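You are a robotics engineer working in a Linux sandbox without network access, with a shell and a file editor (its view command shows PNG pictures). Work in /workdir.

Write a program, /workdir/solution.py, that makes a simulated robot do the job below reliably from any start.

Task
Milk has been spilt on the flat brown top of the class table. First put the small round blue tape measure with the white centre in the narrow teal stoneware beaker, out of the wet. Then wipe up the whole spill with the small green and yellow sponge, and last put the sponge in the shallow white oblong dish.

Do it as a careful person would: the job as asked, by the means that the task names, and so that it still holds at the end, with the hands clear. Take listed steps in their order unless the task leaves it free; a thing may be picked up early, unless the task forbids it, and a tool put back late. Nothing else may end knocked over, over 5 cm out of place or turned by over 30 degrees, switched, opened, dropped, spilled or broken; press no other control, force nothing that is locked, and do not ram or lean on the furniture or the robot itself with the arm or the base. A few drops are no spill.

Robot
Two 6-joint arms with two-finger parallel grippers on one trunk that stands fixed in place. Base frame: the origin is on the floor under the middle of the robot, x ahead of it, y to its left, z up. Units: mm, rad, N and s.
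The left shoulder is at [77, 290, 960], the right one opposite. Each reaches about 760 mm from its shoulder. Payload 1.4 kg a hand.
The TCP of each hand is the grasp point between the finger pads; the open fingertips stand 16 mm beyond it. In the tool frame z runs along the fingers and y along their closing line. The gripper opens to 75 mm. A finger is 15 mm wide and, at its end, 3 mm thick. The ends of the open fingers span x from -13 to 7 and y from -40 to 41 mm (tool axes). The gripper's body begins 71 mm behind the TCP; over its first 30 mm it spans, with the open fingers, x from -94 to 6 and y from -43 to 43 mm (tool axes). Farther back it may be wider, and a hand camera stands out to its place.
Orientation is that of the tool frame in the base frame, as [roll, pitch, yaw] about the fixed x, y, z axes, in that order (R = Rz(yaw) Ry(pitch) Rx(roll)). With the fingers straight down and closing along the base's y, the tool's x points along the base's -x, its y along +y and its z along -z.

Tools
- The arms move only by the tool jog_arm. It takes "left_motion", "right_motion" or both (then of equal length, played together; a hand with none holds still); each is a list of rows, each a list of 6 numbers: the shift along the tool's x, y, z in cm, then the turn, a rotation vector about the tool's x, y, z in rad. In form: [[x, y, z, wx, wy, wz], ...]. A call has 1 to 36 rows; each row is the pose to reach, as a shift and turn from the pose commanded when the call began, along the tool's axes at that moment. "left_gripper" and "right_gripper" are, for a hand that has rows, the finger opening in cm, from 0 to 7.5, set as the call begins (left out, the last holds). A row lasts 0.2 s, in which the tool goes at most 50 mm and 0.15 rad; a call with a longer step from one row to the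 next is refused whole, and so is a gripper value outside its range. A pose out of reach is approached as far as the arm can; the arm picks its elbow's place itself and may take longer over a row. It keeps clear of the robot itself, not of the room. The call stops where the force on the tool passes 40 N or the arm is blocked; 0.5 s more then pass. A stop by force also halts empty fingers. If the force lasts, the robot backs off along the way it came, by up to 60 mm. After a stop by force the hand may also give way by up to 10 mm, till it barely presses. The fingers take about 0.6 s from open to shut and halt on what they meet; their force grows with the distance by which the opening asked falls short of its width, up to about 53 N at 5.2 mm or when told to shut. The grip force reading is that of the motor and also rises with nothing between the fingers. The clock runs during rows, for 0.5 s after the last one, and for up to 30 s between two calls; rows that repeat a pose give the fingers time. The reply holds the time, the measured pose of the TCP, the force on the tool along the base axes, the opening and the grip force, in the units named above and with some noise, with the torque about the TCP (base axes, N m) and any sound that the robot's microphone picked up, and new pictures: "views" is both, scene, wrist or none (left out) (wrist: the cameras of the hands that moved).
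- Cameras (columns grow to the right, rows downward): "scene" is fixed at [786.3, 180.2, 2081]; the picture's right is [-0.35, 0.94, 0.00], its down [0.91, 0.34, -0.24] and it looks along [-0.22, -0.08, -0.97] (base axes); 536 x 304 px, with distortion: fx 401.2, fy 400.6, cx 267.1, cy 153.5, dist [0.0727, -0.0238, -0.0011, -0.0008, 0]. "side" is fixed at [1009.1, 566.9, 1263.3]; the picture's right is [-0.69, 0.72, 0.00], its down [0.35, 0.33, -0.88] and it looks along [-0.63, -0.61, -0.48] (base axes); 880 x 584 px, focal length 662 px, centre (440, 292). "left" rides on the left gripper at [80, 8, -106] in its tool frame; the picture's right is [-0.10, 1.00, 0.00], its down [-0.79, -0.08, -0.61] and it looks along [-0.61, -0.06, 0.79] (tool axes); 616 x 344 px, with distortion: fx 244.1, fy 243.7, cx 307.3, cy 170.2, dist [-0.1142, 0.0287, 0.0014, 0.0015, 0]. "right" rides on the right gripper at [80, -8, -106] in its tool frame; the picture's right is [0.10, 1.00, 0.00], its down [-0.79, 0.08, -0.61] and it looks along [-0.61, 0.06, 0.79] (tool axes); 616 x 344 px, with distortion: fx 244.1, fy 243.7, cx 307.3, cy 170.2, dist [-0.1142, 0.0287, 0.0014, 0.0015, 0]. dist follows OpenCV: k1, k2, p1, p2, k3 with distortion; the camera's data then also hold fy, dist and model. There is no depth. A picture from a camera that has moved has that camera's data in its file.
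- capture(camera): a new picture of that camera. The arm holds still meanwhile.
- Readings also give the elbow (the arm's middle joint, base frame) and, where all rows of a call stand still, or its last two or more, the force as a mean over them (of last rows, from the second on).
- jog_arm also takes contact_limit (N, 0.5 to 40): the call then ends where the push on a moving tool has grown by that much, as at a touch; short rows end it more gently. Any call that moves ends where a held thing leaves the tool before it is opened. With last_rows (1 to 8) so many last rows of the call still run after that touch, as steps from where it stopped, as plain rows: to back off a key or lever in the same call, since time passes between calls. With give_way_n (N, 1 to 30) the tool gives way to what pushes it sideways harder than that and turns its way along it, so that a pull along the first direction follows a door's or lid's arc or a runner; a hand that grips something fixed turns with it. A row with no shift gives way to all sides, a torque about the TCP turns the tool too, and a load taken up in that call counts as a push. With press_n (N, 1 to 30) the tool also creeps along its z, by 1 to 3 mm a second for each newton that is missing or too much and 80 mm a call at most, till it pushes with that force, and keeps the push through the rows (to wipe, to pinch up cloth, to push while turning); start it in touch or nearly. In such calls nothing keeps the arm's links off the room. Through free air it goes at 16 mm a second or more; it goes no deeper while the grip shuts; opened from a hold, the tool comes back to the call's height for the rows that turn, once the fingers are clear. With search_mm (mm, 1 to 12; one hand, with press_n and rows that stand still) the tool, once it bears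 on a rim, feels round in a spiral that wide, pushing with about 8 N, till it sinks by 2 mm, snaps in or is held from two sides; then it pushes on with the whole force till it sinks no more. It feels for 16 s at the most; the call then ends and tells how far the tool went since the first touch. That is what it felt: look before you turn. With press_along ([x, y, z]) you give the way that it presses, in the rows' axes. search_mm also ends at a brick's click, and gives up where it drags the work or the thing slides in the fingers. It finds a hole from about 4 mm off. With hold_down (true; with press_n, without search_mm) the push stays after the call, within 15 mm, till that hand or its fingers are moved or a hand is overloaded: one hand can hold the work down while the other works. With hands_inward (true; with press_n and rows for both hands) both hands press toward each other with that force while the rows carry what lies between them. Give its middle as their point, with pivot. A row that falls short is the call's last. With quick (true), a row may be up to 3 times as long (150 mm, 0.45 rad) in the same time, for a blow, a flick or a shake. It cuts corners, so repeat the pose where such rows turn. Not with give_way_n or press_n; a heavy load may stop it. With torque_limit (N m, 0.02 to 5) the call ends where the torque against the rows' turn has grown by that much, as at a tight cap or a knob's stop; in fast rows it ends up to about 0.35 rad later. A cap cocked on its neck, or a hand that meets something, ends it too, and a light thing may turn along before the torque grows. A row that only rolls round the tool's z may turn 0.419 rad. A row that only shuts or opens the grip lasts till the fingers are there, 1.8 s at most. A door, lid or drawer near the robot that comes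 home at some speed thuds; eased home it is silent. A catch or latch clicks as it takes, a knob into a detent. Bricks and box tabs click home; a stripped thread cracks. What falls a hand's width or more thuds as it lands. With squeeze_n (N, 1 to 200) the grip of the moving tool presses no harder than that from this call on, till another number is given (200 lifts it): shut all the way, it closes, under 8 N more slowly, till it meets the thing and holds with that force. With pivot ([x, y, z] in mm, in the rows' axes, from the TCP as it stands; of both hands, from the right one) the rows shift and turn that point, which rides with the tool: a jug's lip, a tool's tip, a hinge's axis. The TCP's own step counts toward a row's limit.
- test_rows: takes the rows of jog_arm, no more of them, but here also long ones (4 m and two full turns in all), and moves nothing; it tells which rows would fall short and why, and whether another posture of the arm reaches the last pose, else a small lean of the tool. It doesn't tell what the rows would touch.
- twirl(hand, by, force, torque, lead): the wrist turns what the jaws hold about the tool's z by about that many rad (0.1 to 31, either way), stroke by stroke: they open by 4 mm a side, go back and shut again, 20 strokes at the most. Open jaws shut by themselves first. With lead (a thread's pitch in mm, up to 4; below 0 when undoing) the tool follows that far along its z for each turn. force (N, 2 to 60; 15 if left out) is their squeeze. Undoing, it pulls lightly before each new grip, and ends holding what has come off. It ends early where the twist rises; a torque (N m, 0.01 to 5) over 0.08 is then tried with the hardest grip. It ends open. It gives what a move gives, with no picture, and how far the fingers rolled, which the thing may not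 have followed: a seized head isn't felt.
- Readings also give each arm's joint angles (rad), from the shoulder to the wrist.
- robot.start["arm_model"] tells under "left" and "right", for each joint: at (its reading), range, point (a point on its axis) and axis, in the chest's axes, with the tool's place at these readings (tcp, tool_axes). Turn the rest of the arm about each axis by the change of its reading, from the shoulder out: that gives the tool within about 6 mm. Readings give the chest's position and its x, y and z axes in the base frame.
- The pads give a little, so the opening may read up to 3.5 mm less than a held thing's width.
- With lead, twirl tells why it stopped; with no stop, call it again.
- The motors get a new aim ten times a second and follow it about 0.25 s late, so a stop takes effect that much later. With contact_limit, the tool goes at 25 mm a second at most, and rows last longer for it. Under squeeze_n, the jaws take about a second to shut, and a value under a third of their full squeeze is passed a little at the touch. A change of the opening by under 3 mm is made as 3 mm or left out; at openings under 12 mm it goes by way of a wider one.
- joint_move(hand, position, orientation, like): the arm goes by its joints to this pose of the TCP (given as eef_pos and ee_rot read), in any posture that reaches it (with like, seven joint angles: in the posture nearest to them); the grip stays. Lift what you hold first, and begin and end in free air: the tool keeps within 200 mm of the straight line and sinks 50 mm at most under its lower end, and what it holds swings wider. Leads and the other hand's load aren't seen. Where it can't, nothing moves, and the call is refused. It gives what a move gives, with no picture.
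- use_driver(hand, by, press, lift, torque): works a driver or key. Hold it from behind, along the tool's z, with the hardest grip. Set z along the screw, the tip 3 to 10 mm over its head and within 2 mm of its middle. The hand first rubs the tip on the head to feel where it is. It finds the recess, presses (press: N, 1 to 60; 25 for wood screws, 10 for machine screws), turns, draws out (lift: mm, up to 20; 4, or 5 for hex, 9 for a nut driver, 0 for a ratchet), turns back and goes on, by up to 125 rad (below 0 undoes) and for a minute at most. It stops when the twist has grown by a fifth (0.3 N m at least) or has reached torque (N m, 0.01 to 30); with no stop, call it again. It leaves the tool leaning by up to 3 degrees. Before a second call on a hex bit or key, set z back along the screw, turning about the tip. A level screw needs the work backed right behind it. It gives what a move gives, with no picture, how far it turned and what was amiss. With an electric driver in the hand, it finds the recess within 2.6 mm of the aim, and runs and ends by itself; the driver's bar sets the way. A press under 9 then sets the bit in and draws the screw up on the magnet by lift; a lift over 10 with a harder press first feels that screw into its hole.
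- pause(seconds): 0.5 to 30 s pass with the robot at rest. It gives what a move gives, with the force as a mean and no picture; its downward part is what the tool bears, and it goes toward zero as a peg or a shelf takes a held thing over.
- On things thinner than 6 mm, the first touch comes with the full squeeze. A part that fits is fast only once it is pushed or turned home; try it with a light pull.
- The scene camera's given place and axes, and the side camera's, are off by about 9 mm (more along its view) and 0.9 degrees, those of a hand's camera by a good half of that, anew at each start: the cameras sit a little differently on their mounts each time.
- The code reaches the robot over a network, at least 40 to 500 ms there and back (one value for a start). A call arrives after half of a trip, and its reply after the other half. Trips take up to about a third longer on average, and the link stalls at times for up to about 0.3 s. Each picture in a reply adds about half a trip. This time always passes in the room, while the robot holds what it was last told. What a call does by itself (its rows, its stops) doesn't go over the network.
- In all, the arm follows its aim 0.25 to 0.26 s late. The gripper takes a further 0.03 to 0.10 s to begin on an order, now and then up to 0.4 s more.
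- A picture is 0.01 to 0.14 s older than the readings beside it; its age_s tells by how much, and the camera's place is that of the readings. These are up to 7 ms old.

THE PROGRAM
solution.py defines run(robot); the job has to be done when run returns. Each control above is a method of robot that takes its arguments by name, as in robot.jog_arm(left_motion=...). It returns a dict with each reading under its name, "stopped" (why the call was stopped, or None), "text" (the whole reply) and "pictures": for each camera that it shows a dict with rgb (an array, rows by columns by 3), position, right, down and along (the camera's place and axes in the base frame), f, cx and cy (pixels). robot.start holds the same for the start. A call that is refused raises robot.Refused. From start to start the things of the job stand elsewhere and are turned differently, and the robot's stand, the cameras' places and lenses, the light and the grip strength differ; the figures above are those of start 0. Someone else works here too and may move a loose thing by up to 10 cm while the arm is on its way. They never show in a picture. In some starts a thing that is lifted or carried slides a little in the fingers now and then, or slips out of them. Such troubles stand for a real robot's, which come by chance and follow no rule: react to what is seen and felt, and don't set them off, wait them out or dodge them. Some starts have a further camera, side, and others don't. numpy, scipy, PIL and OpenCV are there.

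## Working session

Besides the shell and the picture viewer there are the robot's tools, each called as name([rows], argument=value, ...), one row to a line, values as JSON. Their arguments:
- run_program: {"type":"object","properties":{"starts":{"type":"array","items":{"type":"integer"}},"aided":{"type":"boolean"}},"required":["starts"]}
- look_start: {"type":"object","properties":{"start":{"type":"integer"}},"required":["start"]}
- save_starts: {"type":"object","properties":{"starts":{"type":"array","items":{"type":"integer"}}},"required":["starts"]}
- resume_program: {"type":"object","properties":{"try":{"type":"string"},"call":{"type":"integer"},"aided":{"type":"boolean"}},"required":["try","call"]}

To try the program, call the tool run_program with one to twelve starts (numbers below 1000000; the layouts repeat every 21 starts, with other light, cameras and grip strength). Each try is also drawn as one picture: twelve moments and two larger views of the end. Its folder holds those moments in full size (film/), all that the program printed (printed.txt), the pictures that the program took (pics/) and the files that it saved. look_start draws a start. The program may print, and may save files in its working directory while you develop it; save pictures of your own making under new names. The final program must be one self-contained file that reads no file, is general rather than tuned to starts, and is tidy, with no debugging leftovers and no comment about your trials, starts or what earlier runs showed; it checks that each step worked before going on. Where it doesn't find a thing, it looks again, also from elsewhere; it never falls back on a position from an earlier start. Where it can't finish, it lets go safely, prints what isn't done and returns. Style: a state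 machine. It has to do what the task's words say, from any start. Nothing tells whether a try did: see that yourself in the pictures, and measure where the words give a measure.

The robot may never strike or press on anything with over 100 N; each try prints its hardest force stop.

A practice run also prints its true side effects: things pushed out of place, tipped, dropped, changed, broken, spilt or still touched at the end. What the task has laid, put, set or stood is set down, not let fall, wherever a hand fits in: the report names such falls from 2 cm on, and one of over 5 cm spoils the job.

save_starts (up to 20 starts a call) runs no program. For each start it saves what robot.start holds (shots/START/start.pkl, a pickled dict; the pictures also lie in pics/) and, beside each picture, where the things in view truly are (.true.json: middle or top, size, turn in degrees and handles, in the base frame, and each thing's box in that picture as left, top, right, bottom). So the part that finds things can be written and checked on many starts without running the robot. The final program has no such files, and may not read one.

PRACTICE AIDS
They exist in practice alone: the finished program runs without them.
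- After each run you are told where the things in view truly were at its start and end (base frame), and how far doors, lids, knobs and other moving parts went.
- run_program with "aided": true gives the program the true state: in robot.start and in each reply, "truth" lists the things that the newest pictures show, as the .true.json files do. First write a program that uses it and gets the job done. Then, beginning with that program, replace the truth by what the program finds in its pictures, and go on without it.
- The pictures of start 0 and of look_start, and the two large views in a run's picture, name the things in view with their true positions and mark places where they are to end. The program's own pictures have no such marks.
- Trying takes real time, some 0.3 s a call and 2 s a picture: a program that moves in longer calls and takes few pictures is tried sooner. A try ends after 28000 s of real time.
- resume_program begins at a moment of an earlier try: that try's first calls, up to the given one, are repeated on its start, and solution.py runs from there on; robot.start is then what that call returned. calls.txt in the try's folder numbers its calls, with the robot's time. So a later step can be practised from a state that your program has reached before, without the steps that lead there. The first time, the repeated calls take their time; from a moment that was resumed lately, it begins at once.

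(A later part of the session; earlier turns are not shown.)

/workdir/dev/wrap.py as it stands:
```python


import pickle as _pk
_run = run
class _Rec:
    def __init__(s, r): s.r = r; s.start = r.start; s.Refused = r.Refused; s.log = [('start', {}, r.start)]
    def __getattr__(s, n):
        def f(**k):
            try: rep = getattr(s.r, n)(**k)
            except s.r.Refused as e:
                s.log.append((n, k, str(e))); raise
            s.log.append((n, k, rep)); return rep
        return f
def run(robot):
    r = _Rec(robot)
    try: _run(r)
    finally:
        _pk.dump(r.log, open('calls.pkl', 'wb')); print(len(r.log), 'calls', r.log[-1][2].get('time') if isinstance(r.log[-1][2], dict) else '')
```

```bash
cd /workdir && wc -l src/*.py && cat mk.sh && cat src/p1.py
```

```text
  407 src/p1.py
  285 src/p2.py
  132 src/p3.py
  452 src/p4.py
 1276 total
#!/bin/bash
cd /workdir; cat src/p1.py src/p2.py src/p3.py src/p4.py > dev/sol.py
if [ "$1" = pure ]; then cp dev/sol.py solution.py; else cat dev/sol.py dev/wrap.py > solution.py; fi
python3 -m py_compile solution.py && rm -rf __pycache__
"""Put the tape measure in the beaker, wipe up the milk, and put the sponge in the dish.

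The arms and cameras are not where they are read to be, so one Kalman filter (World) estimates
their errors together with the places of the things, from outlines fitted in the pictures. The
arms (Arm) move in that corrected frame, and a state machine (Job) does and checks the steps.

Lengths are in mm, angles in rad and forces in N. A pose is a 4 x 4 matrix; a step is a shift
followed by a rotation vector.
"""
import copy
from dataclasses import dataclass
from enum import Enum, auto
from itertools import groupby, product

import cv2
import numpy as np
from numpy import radians
from numpy.linalg import inv, norm, solve
from scipy import ndimage
from scipy.spatial.transform import Rotation

HANDS = ('left', 'right')
OPEN = 75.0                             # widest finger opening
EMPTY = 12.0                            # fingers that shut further hold nothing
TABLE_HEIGHT = 740.0                    # a usual table; the filter corrects it
CLUTTER_HEIGHT = 100.0                  # of the things that stand about on the table
WORK_AREA = ((330, 900), (-550, 550))   # x and y range in which things are looked for
STANDOFFS = (150, 80, 35, 0)            # distances at which the hand looks as it closes in
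LET_GO = 5.0                            # by which the fingers open inside the beaker
WIPING_FORCE = 5.0


# ---------------------------------------------------------------- geometry

def turn(vector):
    return cv2.Rodrigues(np.asarray(vector, float))[0]


def frame(place=(0, 0, 0), rotation=np.eye(3)):
    pose = np.eye(4)
    pose[:3, :3], pose[:3, 3] = rotation, place
    return pose


def upright(place, yaw=0.0):
    return frame(place, turn([0, 0, yaw]))


def aim(place, yaw, pitch):
    """Tool pose with the fingers down, swung forward by pitch and headed along yaw."""
    return frame(place, turn([0, 0, yaw]) @ turn([0, np.pi - pitch, 0]))


def transform(pose, points):
    return np.asarray(points, float) @ pose[:3, :3].T + pose[:3, 3]


def nudge(pose, step):
    return frame(pose[:3, 3] + step[:3], turn(step[3:]) @ pose[:3, :3])


def step_between(start, end):
    swing = Rotation.from_matrix(end[:3, :3] @ start[:3, :3].T).as_rotvec()
    return np.r_[end[:3, 3] - start[:3, 3], swing]


def spread(shift, swing):
    """Standard deviations of a step; swing is given in degrees."""
    return np.r_[np.broadcast_to(shift, 3), radians(np.broadcast_to(swing, 3))]


def slab(length, width, corner, z):
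    """Outline of a level rectangle with round corners; a circle if they take it all up."""
    angle = (np.arange(48) + 0.5) * np.pi / 24
    way = np.c_[np.cos(angle), np.sin(angle)]
    outline = corner * way + np.sign(way) * (length / 2 - corner, width / 2 - corner)
    return np.c_[outline, np.full(48, z)]


def ring(radius, z):
    return slab(2 * radius, 2 * radius, radius, z)


class Chain:
    """Kinematics of one arm."""

    def __init__(self, model, chest):
        self.used = [i for i, axis in enumerate(model['axis']) if norm(axis) > 0.5]
        self.rest = np.array(model['at'])[self.used]
        self.limits = np.array(model['range'])[self.used].T
        self.points = transform(chest, model['point'])[self.used]
        axes = np.array(model['axis'])[self.used] @ chest[:3, :3].T
        self.axes = axes / norm(axes, axis=1, keepdims=True)
        tool_axes = Rotation.from_matrix(np.transpose(model['tool_axes'])).as_matrix()
        self.tool = chest @ frame(model['tcp'], tool_axes)

    def links(self, joints):
        poses = [np.eye(4)]
        for point, axis, angle in zip(self.points, self.axes, joints - self.rest):
            rotation = turn(axis * angle)
            poses.append(poses[-1] @ frame(point - rotation @ point, rotation))
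        return poses[1:]

    def pose(self, joints):
        return self.links(joints)[-1] @ self.tool

    def jacobian(self, joints):
        links = self.links(joints)
        axes = np.array([link[:3, :3] @ axis for link, axis in zip(links, self.axes)])
        points = np.array([transform(link, point) for link, point in zip(links, self.points)])
        return np.c_[np.cross(axes, (links[-1] @ self.tool)[:3, 3] - points), axes].T

    def solve(self, pose, joints, offsets):
        """Joint angles near the given ones that come nearest to the pose, and their miss."""
        limits = self.limits + offsets + [[0.03], [-0.03]]
        weight = np.repeat([1.0, 200.0], 3)
        for _ in range(30):
            miss = weight * step_between(self.pose(joints), pose)
            if norm(miss) < 0.05:
                break
            slope = weight[:, None] * self.jacobian(joints)
            change = solve(slope.T @ slope + 25 * np.eye(6), slope.T @ miss)
            joints = np.clip(joints + change * 0.4 / max(0.4, abs(change).max()), *limits)
        return joints, norm(miss)


# ---------------------------------------------------------------- pictures

@dataclass
class Reading:
    """What the motors of one arm tell."""
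    hand: str
    joints: np.ndarray
    tool: np.ndarray
    gap: float

    @classmethod
    def of(cls, reply, hand, chain):
        rotation = Rotation.from_euler('xyz', reply[f'{hand}_ee_rot']).as_matrix()
        return cls(hand, np.array(reply[f'{hand}_joint angles'])[chain.used],
                   frame(reply[f'{hand}_eef_pos'], rotation), reply[f'{hand}_finger_gap'])


def log_colour(rgb):
    return np.log(rgb + 8)


def sample(image, pixels):
    pixels = np.asarray(pixels, np.float32)
    return cv2.remap(image, pixels[..., 0], pixels[..., 1], cv2.INTER_LINEAR,
                     borderMode=cv2.BORDER_REPLICATE)


class Picture:
    """One picture with its lens, its camera's given pose and, on a hand, that arm's reading."""

    def __init__(self, camera, reply, reading=None):
        self.camera, self.reading, data = camera, reading, reply['pictures'][camera]
        self.rgb = np.asarray(data['rgb'], np.float32)
        axes = np.transpose([data['right'], data['down'], data['along']])
        self.given = frame(data['position'], Rotation.from_matrix(axes).as_matrix())
        self.focal = np.array([data['f'], data.get('fy', data['f'])])
        self.centre = np.array([data['cx'], data['cy']])
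        self.distortion = np.array(data.get('dist', np.zeros(5)), float)
        self.hidden = np.zeros(self.rgb.shape[:2], np.uint8)    # by the hand and its load
        self.masks = {}                                         # of the things that it shows

    def project(self, points):
        """Pixels of points given in the camera's frame."""
        x, y = np.clip(points[:, :2] / np.maximum(points[:, 2:], 1), -2.5, 2.5).T
        k1, k2, p1, p2, k3 = self.distortion
        r = x * x + y * y
        gain = 1 + r * (k1 + r * (k2 + r * k3))
        bent = np.c_[x * gain + 2 * p1 * x * y + p2 * (r + 2 * x * x),
                     y * gain + 2 * p2 * x * y + p1 * (r + 2 * y * y)]
        return bent * self.focal + self.centre

    def rays(self, pixels):
        bent = (np.reshape(pixels, (-1, 1, 2)) - self.centre) / self.focal
        straight = cv2.undistortPoints(bent, np.eye(3), self.distortion)[:, 0]
        return np.c_[straight, np.ones(len(straight))]

    def shows(self, pixels):
        """Which pixels lie well inside the picture and are not behind the hand."""
        rows, columns = self.hidden.shape
        inside = np.clip(pixels, 4, (columns - 5, rows - 5))
        column, row = inside.round().astype(int).T
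        return (inside == pixels).all(axis=1) & (self.hidden[row, column] == 0)

    def silhouette(self, points, margin=0):
        """Mask of the convex hull of points given in the camera's frame."""
        mask = np.zeros_like(self.hidden)
        hull = cv2.convexHull(self.project(points).round().astype(np.int32))
        cv2.fillConvexPoly(mask, hull, 1)
        if margin:
            cv2.polylines(mask, [hull], True, int(margin > 0), 2 * abs(margin))
        return mask

    def balance(self, table_pixels):
        """Split the picture into its tints and its brightness against the table's."""
        red, green, blue = np.moveaxis(log_colour(cv2.GaussianBlur(self.rgb, (0, 0), 0.8)), 2, 0)
        table = sample(green, table_pixels[None]) if len(table_pixels) > 50 else green
        self.red, self.blue, self.light = red - green, blue - green, green - np.median(table)
        regions = ndimage.label(ndimage.binary_opening(brownness(self.red, self.blue) > 0, iterations=2))[0]
        self.bare = (regions > 0) & (np.bincount(regions.ravel())[regions] > 300)


# ---------------------------------------------------------------- the things

@dataclass
class Shape:
    """A convex body of one colour, with its origin at the middle of the thing's foot."""
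    corners: np.ndarray
    channel: tuple      # weights of log R, G and B: the sum rises from the background inward
    likeness: object    # of a picture's red, blue and light: above 0 for the thing's colour
    oblong: bool = False
    rigid: bool = True      # keeps its shape in the fingers
    glossy: bool = False    # has highlights at its edges

    def contrast(self, rgb):
        return log_colour(rgb) @ np.float32(self.channel)

    def in_front(self, pose):
        return transform(pose, self.corners)[:, 2].min() > 30

    def outline(self, picture, pose, count=72):
        """Points of the body on its outline in the picture, and their ways along it."""
        seen = transform(pose, self.corners)
        hull = cv2.convexHull(np.float32(1000 * seen[:, :2] / seen[:, 2:]), returnPoints=False)
        start, end = hull[:, 0], np.roll(hull[:, 0], -1)
        pixels = picture.project(seen)
        run = np.r_[0, np.cumsum(norm(pixels[end] - pixels[start], axis=1) + 1e-6)]
        side, share = np.divmod(np.interp((np.arange(count) + 0.5) * run[-1] / count,
                                          run, np.arange(len(run))), 1)
        start, end = start[side.astype(int)], end[side.astype(int)]
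        ways = self.corners[end] - self.corners[start]
        return self.corners[start] + share[:, None] * ways, ways


class Fingers:
    """The two wedge-shaped fingers at one opening, in the tool's frame."""
    Z = np.array([13, 10, 4, -4, -14, -26, -38, -50.0])
    BACK = 6.8
    FRONT = np.array([-2, -6.1, -12, -18.8, -25.1, -32.7, -40.8, -50.6])
    THICKNESS = np.array([1.9, 3, 3.9, 5.5, 7.2, 12.2, 17.3, 22.3])
    glossy = False

    def __init__(self, gap):
        self.gap = gap

    def ridges(self, side):
        """The long edges of one finger: outer back, inner front, inner back and outer front."""
        inner = np.full(len(self.Z), side * self.gap / 2)
        outer, back = inner + side * self.THICKNESS, np.full(len(self.Z), self.BACK)
        return [np.c_[x, y, self.Z] for x, y in
                ((back, outer), (self.FRONT, inner), (back, inner), (self.FRONT, outer))]

    @staticmethod
    def contrast(rgb):
        red, green, blue = np.moveaxis(log_colour(rgb), -1, 0)
        bright = np.maximum(log_colour(rgb).max(axis=-1) - np.log(70), 0)
        return -np.minimum(abs(red - green - 0.06) + abs(blue - green + 0.03) + bright, 0.7)

    @staticmethod
    def in_front(pose):
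        return True

    def outline(self, picture, pose):
        points, ways = [], []
        for side in (-1, 1):
            outer, inner = self.ridges(side)[:2]
            for ridge, sense in ((outer, side), (inner[1:-1], -side)):
                for share in (0.25, 0.75):
                    points += list(ridge[:-1] + share * np.diff(ridge, axis=0))
                    ways += list(sense * np.diff(ridge, axis=0))
            points.append([self.BACK - 1, side * (self.gap / 2 + 1.5), self.Z[0] + 1])
            ways.append([0, 1, 0])
        return np.array(points), np.array(ways, float)

    def points(self):
        """Points along all the long edges of both fingers."""
        ridges = np.array([self.ridges(side) for side in (-1, 1)]).reshape(8, -1, 3)
        return np.concatenate([ridges, (ridges[:, 1:] + ridges[:, :-1]) / 2], axis=1).reshape(-1, 3)

    def parts(self):
        """Convex pieces that cover what the hand's own camera sees of the hand."""
        rail = list(product((-60, 8), (-75, 75), (-56, -80)))
        return [np.array(rail, float)] + [np.vstack(self.ridges(side)) for side in (-1, 1)]


CAMERA = np.array(list(product((65, 95), (-22, 22), (-92, -122))), float)    # in the tool's frame


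def least(*maps):
    return np.minimum.reduce(maps)


TAPE_RADIUS, TAPE_HEIGHT = 26.2, 16.0
BEAKER_HEIGHT, BEAKER_MOUTH = 85.2, 37.5
SPONGE_SIZE = (94.3, 64.1, 32.0)
DISH_INSIDE, DISH_FLOOR = (144.0, 84.0), 6.0


def brownness(red, blue):
    return least(red - 0.18, 0.8 - red, -0.2 - blue, 0.35 - abs(blue + 1.3 * red))


def whiteness(red, blue, light):
    return least(0.4 * (light + 0.5 * (blue - red)), 3 * (0.27 - abs(red - 0.02)), 3 * (blue + 0.35))


def greenness(red, blue, light):
    return least(0.04 - red, 3 * (-0.1 - blue), 3 * (blue + 1.1))


def tealness(red, blue, light):
    return least(0.08 - red, 3 * (0.4 - abs(blue + 0.2)), 3 * (0.45 - light))


def blueness(red, blue, light):
    return least(0.7 * (blue - red - 0.05), 3 * (blue + 0.15), 3 * (0.1 - red))


SHAPES = {
    'sponge': Shape(np.vstack([slab(*SPONGE_SIZE[:2], 8.4, 26), slab(*SPONGE_SIZE[:2], 8.4, 30),
                               slab(90.3, 60.1, 8.4, SPONGE_SIZE[2])]),
                    (-1, 1, 0), greenness, oblong=True, rigid=False),
    'dish': Shape(np.vstack([slab(156.5, 96, 2, 0), slab(160.5, 100, 2, 15.4)]),
                  (-0.9, 0.2, 1), whiteness, oblong=True),
    'beaker': Shape(np.vstack([ring(29, 0), ring(30.2, 10), ring(42.5, BEAKER_HEIGHT - 1),
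                               ring(41.5, BEAKER_HEIGHT)]),
                    (-1, 0.6, 0.4), tealness, glossy=True),
    'tape': Shape(np.vstack([ring(TAPE_RADIUS - 1.5, 0), ring(TAPE_RADIUS, 1.5),
                             ring(TAPE_RADIUS, 14.5), ring(TAPE_RADIUS - 1.5, TAPE_HEIGHT)]),
                  (-1, 0, 1), blueness),
}


# ---------------------------------------------------------------- fitting outlines

@dataclass
class Sighting:
    """A body's pose in a camera's frame, as its outline in one picture tells it."""
    pose: np.ndarray
    rest: np.ndarray         # the step from pose that the outline alone would ask for
    covariance: np.ndarray
    visible: float           # share of the outline that is in view
    support: float           # share of that part which lies on an edge in the picture
    colour: float = 1.0      # share of the body that has the right colour


def ramp(profiles):
    """How much of its first colour, against its last, each point of a profile has."""
    rise = profiles - profiles[:, -1:]
    return ((rise * rise[:, :1]).sum(axis=2) / ((rise[:, :1] ** 2).sum(axis=2) + 1e-6)).clip(0, 1)


def find_edges(picture, shape, pixels, normals, reach):
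    """Offsets along the outward normals to the body's edge, and where there is one."""
    offsets = np.arange(-reach - 4, reach + 4.1, 0.5)
    lines = pixels[:, None] + offsets[:, None] * normals[:, None]
    across = (normals[:, ::-1] * (-1, 1))[:, None]
    colours = sum(sample(picture.rgb, lines + k * across) for k in (-1, 0, 1)) / 3
    contrast = shape.contrast(colours)
    drop = (contrast[:, :-8] - contrast[:, 8:])[:, 4:-4]
    best, each = np.argmax(drop - 0.005 * abs(offsets[8:-8]), axis=1), np.arange(len(pixels))
    window = each[:, None], best[:, None] + np.arange(2, 15)
    inside = ramp(colours[window])
    if shape.glossy:
        inside = np.maximum(inside, ramp(contrast[window][..., None]))
    return offsets[best + 8] + (inside.sum(axis=1) - 6.5) / 2, drop[each, best] > 0.13


def fit_outline(picture, shape, guess, covariance, reach):
    """Draw the body's outline onto the edges within reach (pixels); None if it is out of view."""
    stiffness, step = inv(covariance), np.zeros(6)
    for reach in np.r_[np.geomspace(reach, 3, 5), 3].round():
        pose = nudge(guess, step)
        if not shape.in_front(pose):
            return None
        points, ways = shape.outline(picture, pose)
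        seen = transform(pose, points)
        pixels = picture.project(seen)
        along = picture.project(transform(pose, points + 0.01 * ways)) - pixels
        normals = along[:, ::-1] * (1, -1) / (norm(along, axis=1, keepdims=True) + 1e-9)
        offsets, found = find_edges(picture, shape, pixels, normals, reach)
        visible = picture.shows(pixels)
        found &= visible
        if found.sum() < 12:
            return None
        pull = np.transpose([((picture.project(seen + axis) - pixels) * normals).sum(axis=1)
                             for axis in 0.1 * np.eye(3)]) / 0.1
        slope = np.c_[pull, np.cross(seen - pose[:3, 3], pull)]
        change = np.zeros(6)
        for _ in range(4):
            weight = found / (1 + ((offsets - slope @ change) / (reach / 3)) ** 2) ** 2 / 2
            firmness = slope.T @ (weight[:, None] * slope)
            change = solve(firmness + stiffness, slope.T @ (weight * offsets) - stiffness @ step)
        step += change
    offsets -= slope @ change
    own = inv(firmness + np.diag(spread(300, 60) ** -2))
    ray = pose[:3, 3] / norm(pose[:3, 3])
    flaws = np.diag(spread(0.4 + 0.001 * pose[2, 3], 0.7) ** 2)
    flaws[:3, :3] += np.outer(ray, ray) * (pose[2, 3] * (0.004 + 0.6 / np.ptp(pixels, axis=0).max())) ** 2
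    tolerance = 0.6 + 0.7 * picture.focal[0] / pose[2, 3]
    return Sighting(nudge(guess, step), own @ slope.T @ (weight * offsets), own + flaws,
                    visible.mean(), (found & (abs(offsets) < tolerance)).sum() / visible.sum())
```

```bash
cd /workdir && cat src/p2.py
```

```text
# ---------------------------------------------------------------- the estimate of everything

STANDING = spread((100, 100, 0.5), (0.3, 0.3, 20))    # a thing just found on the table
FALLEN = spread((100, 100, 12), (12, 12, 20))         # one that may lie on or against another
IN_HAND = spread((4, 0.7, 4), (2, 8, 2))            # a slide in the fingers, in the tool's axes
DRIFT = spread((0.5, 0.5, 0), (0, 0, 0.25))         # from one picture to the next


def in_work_area(place):
    return all(low < at < high for at, (low, high) in zip(place, WORK_AREA))


def patches(picture, likeness):
    """Borders of the patches, in view as a whole, that a likeness forms at several levels."""
    for level in (0, 0.06, 0.12, 0.18, 0.24, 0.3):
        mask = cv2.morphologyEx(np.uint8(likeness > level), cv2.MORPH_OPEN, np.ones((3, 3)))
        for border in cv2.findContours(mask, cv2.RETR_LIST, cv2.CHAIN_APPROX_NONE)[0]:
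            if len(border) >= 20 and picture.shows(border[:, 0]).mean() > 0.85:
                yield border


class World:
    """Kalman filter over joint offsets, camera mounts, the table's height and the things."""

    def __init__(self, chains):
        spreads = {'table': [10.0], 'scene': spread(12, 1.0)}
        for hand in HANDS:
            spreads[hand] = spread(5.5, 0.5)
            spreads[f'{hand} joints'] = radians([1.0, 1.6, 1.6, 2.4, 2.4, 2.8])
        spreads.update({name: STANDING for name in SHAPES})
        ends = np.cumsum([len(values) for values in spreads.values()])
        self.slots = {name: np.arange(end - len(spreads[name]), end)
                      for name, end in zip(spreads, ends)}
        self.mean = np.zeros(ends[-1])
        self.covariance = np.diag(np.concatenate(list(spreads.values())) ** 2)
        self.chains = chains
        self.anchors = {}     # pose of each known thing on the table or in the hand
        self.holders = {}     # the Arm that holds a thing
        self.fallen = set()   # things that need not stand flat on the table
        self.recent = []      # the last few pictures

    def part(self, name):
        return self.mean[self.slots[name]]

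    @property
    def table(self):
        return TABLE_HEIGHT + self.part('table')[0]

    def tool(self, reading):
        """True pose of the tool at this reading."""
        chain, offsets = self.chains[reading.hand], self.part(f'{reading.hand} joints')
        return chain.pose(reading.joints + offsets) @ inv(chain.pose(reading.joints)) @ reading.tool

    def camera(self, picture):
        """True pose of the camera that took this picture."""
        pose = picture.given @ nudge(np.eye(4), self.part(picture.camera))
        if picture.reading:
            pose = self.tool(picture.reading) @ inv(picture.reading.tool) @ pose
        return pose

    def relative(self, name):
        """Pose of a thing on the table or, if it is held, in the tool's frame."""
        return nudge(self.anchors[name], self.part(name))

    def pose(self, name):
        holder = self.holders.get(name)
        base = self.tool(holder.reading) if holder else frame((0, 0, self.table))
        return base @ self.relative(name)

    def place(self, name, anchor, deviations, holder=None):
        """Start afresh with a thing: on the table, or in the hand of holder."""
        slots = self.slots[name]
        self.anchors[name], self.holders[name] = anchor, holder
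        self.mean[slots] = self.covariance[slots] = self.covariance[:, slots] = 0
        self.loosen(name, deviations)

    def loosen(self, name, deviations):
        self.covariance[self.slots[name], self.slots[name]] += np.square(deviations)

    def on_plane(self, picture, pixels, height=0.0):
        """Where the rays of these pixels meet a level plane over the table."""
        camera = self.camera(picture)
        rays = picture.rays(pixels) @ camera[:3, :3].T
        drop = camera[2, 3] - self.table - height
        return camera[:3, 3] + rays * drop / np.maximum(-rays[:, 2:], 1e-3)

    def pixels(self, picture, points):
        return picture.project(transform(inv(self.camera(picture)), points))

    def predict(self, picture, name):
        """Pose of a thing (or the fingers) in the camera's frame, and its slope by the state."""
        def in_camera():
            body = self.tool(picture.reading) if name == 'fingers' else self.pose(name)
            return inv(self.camera(picture)) @ body

        pose, slope = in_camera(), np.zeros((6, len(self.mean)))
        for key in (picture.camera, f'{picture.camera} joints', 'table', name):
            for index in self.slots.get(key, ()):
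                self.mean[index] += 1e-4
                slope[:, index] = step_between(pose, in_camera()) / 1e-4
                self.mean[index] -= 1e-4
        return pose, slope

    def absorb(self, picture, name, sighting):
        """Take a sighting into the estimate, unless it is too far from what was expected."""
        before = self.mean.copy()
        for _ in range(2):
            pose, slope = self.predict(picture, name)
            news = step_between(pose, sighting.pose) + sighting.rest + slope @ (self.mean - before)
            weight = inv(slope @ self.covariance @ slope.T + sighting.covariance)
            if news @ weight @ news > 30:
                self.mean = before
                return False
            gain = self.covariance @ slope.T @ weight
            self.mean = before + gain @ news
        self.covariance -= gain @ slope @ self.covariance
        self.covariance = (self.covariance + self.covariance.T) / 2
        return True

    def sight(self, picture, name, margin=None):
        """Fit an outline where it is expected, give or take margin or what is still unknown."""
        shape = Fingers(picture.reading.gap) if name == 'fingers' else SHAPES[name]
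        guess, slope = self.predict(picture, name)
        covariance = slope @ self.covariance @ slope.T + np.diag(spread(0.5, 0.3) ** 2)
        margin = margin or 2 * np.sqrt(covariance[0, 0] + covariance[1, 1])
        reach = np.clip(margin * picture.focal[0] / norm(guess[:3, 3]), 4, 20)
        sighting = fit_outline(picture, shape, guess, covariance, reach)
        if sighting and name != 'fingers':
            body = picture.silhouette(transform(sighting.pose, shape.corners), -1) > picture.hidden
            if name == 'dish' and 'sponge' in self.anchors:
                body &= self.cover(picture, 'sponge', 0) == 0
            alike = shape.likeness(picture.red[body], picture.blue[body], picture.light[body]) > 0
            sighting.colour = alike.sum() / max(body.sum(), 1)
        return sighting

    def track(self, picture, name):
        """Look for a known thing where it is expected."""
        sighting = self.sight(picture, name)
        return bool(sighting and sighting.visible > (0.15 if name == 'dish' else 0.3)
                    and sighting.support > 0.65 and sighting.colour > 0.7
                    and self.absorb(picture, name, sighting))

    def guesses(self, picture, name):
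        """Poses on the table at which whole patches of the thing's colour and size lie."""
        shape, found = SHAPES[name], []
        height = (shape.corners[:, 2].min() + shape.corners[:, 2].max()) / 2
        for patch in patches(picture, shape.likeness(picture.red, picture.blue, picture.light)):
            rim = self.on_plane(picture, patch, height)
            middle, sides, angle = cv2.minAreaRect(np.float32(rim[:, :2]))
            if in_work_area(middle):
                yaw = radians(angle + 90 * (sides[0] < sides[1])) if shape.oblong else 0.0
                guess = upright((*middle, 0), yaw)
                body = self.pixels(picture, transform(guess, shape.corners) + (0, 0, self.table))
                fill = cv2.contourArea(patch) / cv2.contourArea(cv2.convexHull(np.float32(body)))
                if 0.35 < fill < 1.7 and all(norm(guess - other) > 5 for other in found):
                    found.append(guess)
        return found

    def search(self, picture, name):
        """Look for a thing all over the picture; if it is not where it was, it has moved."""
        deviations, matches = FALLEN if name in self.fallen else STANDING, []
        for guess in self.guesses(picture, name):
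            trial = copy.copy(self)
            trial.mean, trial.covariance = self.mean.copy(), self.covariance.copy()
            trial.anchors, trial.holders = dict(self.anchors), dict(self.holders)
            trial.place(name, guess, deviations)
            sighting = trial.sight(picture, name, margin=15)
            if (sighting and sighting.visible > 0.8 and sighting.support > 0.73
                    and sighting.colour > 0.75 and trial.absorb(picture, name, sighting)):
                matches.append((sighting, trial.relative(name)))
        if not matches:
            return False
        sighting, anchor = max(matches, key=lambda match: match[0].support * match[0].colour)
        if name in self.anchors and self.absorb(picture, name, sighting):
            return True
        self.place(name, anchor, deviations)
        return self.absorb(picture, name, sighting)

    def prepare(self, picture):
        """Calibrate a hand's camera by its fingers, mask the hand and balance the colours."""
        if picture.reading:
            self.loosen(f'{picture.camera} joints', radians(0.08))
            if picture.reading.gap > OPEN - 3:
                self.track(picture, 'fingers')
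            tool = inv(self.camera(picture)) @ self.tool(picture.reading)
            for part in Fingers(picture.reading.gap).parts():
                picture.hidden |= picture.silhouette(transform(tool, part), 4)
        grid = np.array(list(product(range(380, 720, 10), range(-350, 450, 10), [self.table])))
        pixels = self.pixels(picture, grid)
        picture.balance(pixels[picture.shows(pixels)])

    def cover(self, picture, name, margin):
        """Mask of the pixels that a thing, from its foot to its top, takes up."""
        corners = SHAPES[name].corners
        pose = inv(self.camera(picture)) @ self.pose(name)
        if not SHAPES[name].in_front(pose):
            return np.zeros_like(picture.hidden)
        return picture.silhouette(transform(pose, np.r_[corners, corners * (1, 1, 0)]), margin)

    def observe(self, picture, wanted=()):
        """Take in a picture and tell which things it shows. Wanted ones are searched for."""
        self.prepare(picture)
        self.recent = self.recent[-23:] + [picture]
        seen = set()
        for name, holder in self.holders.items():
            if holder and holder.hand == picture.camera:
                if SHAPES[name].rigid:
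                    self.loosen(name, IN_HAND)
                    seen |= {name} if self.track(picture, name) else set()
                picture.hidden |= self.cover(picture, name, 3 if name in seen else 10)
        for name in SHAPES:
            if name in self.anchors and not self.holders[name]:
                self.loosen(name, DRIFT * (4 if name in wanted else 1))
                seen |= {name} if self.track(picture, name) else set()
        seen |= {name for name in wanted if name not in seen and self.search(picture, name)}
        picture.masks = {name: self.cover(picture, name, 3) for name in seen}
        return seen

    def forget(self, name):
        del self.anchors[name], self.holders[name]

    def vacant(self, points, own, milk):
        """Which points lie in no known thing and have bare table behind them in some picture."""
        free = np.zeros(len(points), bool)
        for picture in self.recent:
            clear = picture.bare | picture.masks.get(own, False)
            if milk is not None:
                puddle = np.c_[milk, np.full(len(milk), self.table)]
                clear |= picture.silhouette(transform(inv(self.camera(picture)), puddle), 3)
            pixels = self.pixels(picture, points[~free])
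            column, row = pixels.round().astype(int).clip(0, np.subtract(clear.shape[::-1], 1)).T
            free[~free] = picture.shows(pixels) & (clear[row, column] > 0)
        for name in self.anchors:
            if name != own and not self.holders[name]:
                bounds = SHAPES[name].corners.max(axis=0)
                free &= (abs(transform(inv(self.pose(name)), points)) > bounds).any(axis=1)
        return free

    def clearance(self, poses, body, own=None, milk=None, cell=4.0):
        """How far a body in each of these poses keeps from all things but own and the milk."""
        points = np.array([transform(pose, body) for pose in poses])
        low, high = points.min(axis=(0, 1)) - 40, points.max(axis=(0, 1)) + 40
        low[2], high[2] = self.table + cell, min(high[2], self.table + CLUTTER_HEIGHT)
        grid = np.stack(np.meshgrid(*map(np.arange, low, high, [cell] * 3), indexing='ij'), axis=3)
        free = self.vacant(grid.reshape(-1, 3), own, milk).reshape(grid.shape[:3])
        free = ndimage.grey_closing(free, 2)
        free[[0, -1]] = free[:, [0, -1]] = False
        distances = ndimage.map_coordinates(cell * ndimage.distance_transform_edt(free),
                                            ((points - low) / cell).T, order=1, mode='nearest').T
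        return np.min(distances + np.maximum(points[..., 2] - high[2], 0), axis=1)

    def puddles(self, picture):
        """Outlines (x, y) of broad, evenly white patches on bare table, the largest first."""
        dish, outlines = self.cover(picture, 'dish', 0) > 0, []
        for patch in patches(picture, whiteness(picture.red, picture.blue, picture.light + 0.2)):
            inside = cv2.fillPoly(np.zeros_like(picture.hidden), [patch], 1)
            core = cv2.erode(inside, np.ones((5, 5))) > 0
            around = cv2.dilate(inside, np.ones((11, 11))) > cv2.dilate(inside, np.ones((5, 5)))
            outline = cv2.convexHull(np.float32(self.on_plane(picture, patch)[:, :2]))[:, 0]
            middle, sides, _ = cv2.minAreaRect(outline)
            if (in_work_area(middle) and min(sides) > 40 and picture.shows(patch[:, 0]).all()
                    and core.any() and not dish[core].any() and picture.bare[around].mean() > 0.8
                    and np.ptp(np.percentile(picture.light[core], (15, 85))) < 0.06
                    and np.median(picture.red[around]) > np.median(picture.red[core]) + 0.08):
                outlines.append(outline)
        return sorted(outlines, key=cv2.contourArea, reverse=True)

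    def film(self, pictures, milk):
        """Area of what is left of a puddle: paler than the table round it in all that show it."""
        low, high = milk.min(axis=0) - 40, milk.max(axis=0) + 40
        cells = np.array(list(product(*map(np.arange, low, high, (2, 2)))), float)
        outside = -np.array([cv2.pointPolygonTest(milk, cell, True) for cell in cells])
        basis = np.c_[cells - cells.mean(axis=0), np.ones(len(cells))]
        pale = np.full(len(cells), np.inf)
        for picture in pictures:
            pixels = self.pixels(picture, np.c_[cells, np.full(len(cells), self.table)])
            shown = picture.shows(pixels)
            tint = sample(picture.blue - picture.red, pixels[None])[0]
            dry = shown & (outside > 10) & (sample(np.uint8(picture.bare), pixels[None])[0] > 0)
            if dry.sum() > 200:
                table = basis @ np.linalg.lstsq(basis[dry], tint[dry], rcond=None)[0]
                pale[shown] = np.minimum(pale, tint - table)[shown]
        return 4.0 * np.sum((pale > 0.27) & (outside < 6))
```

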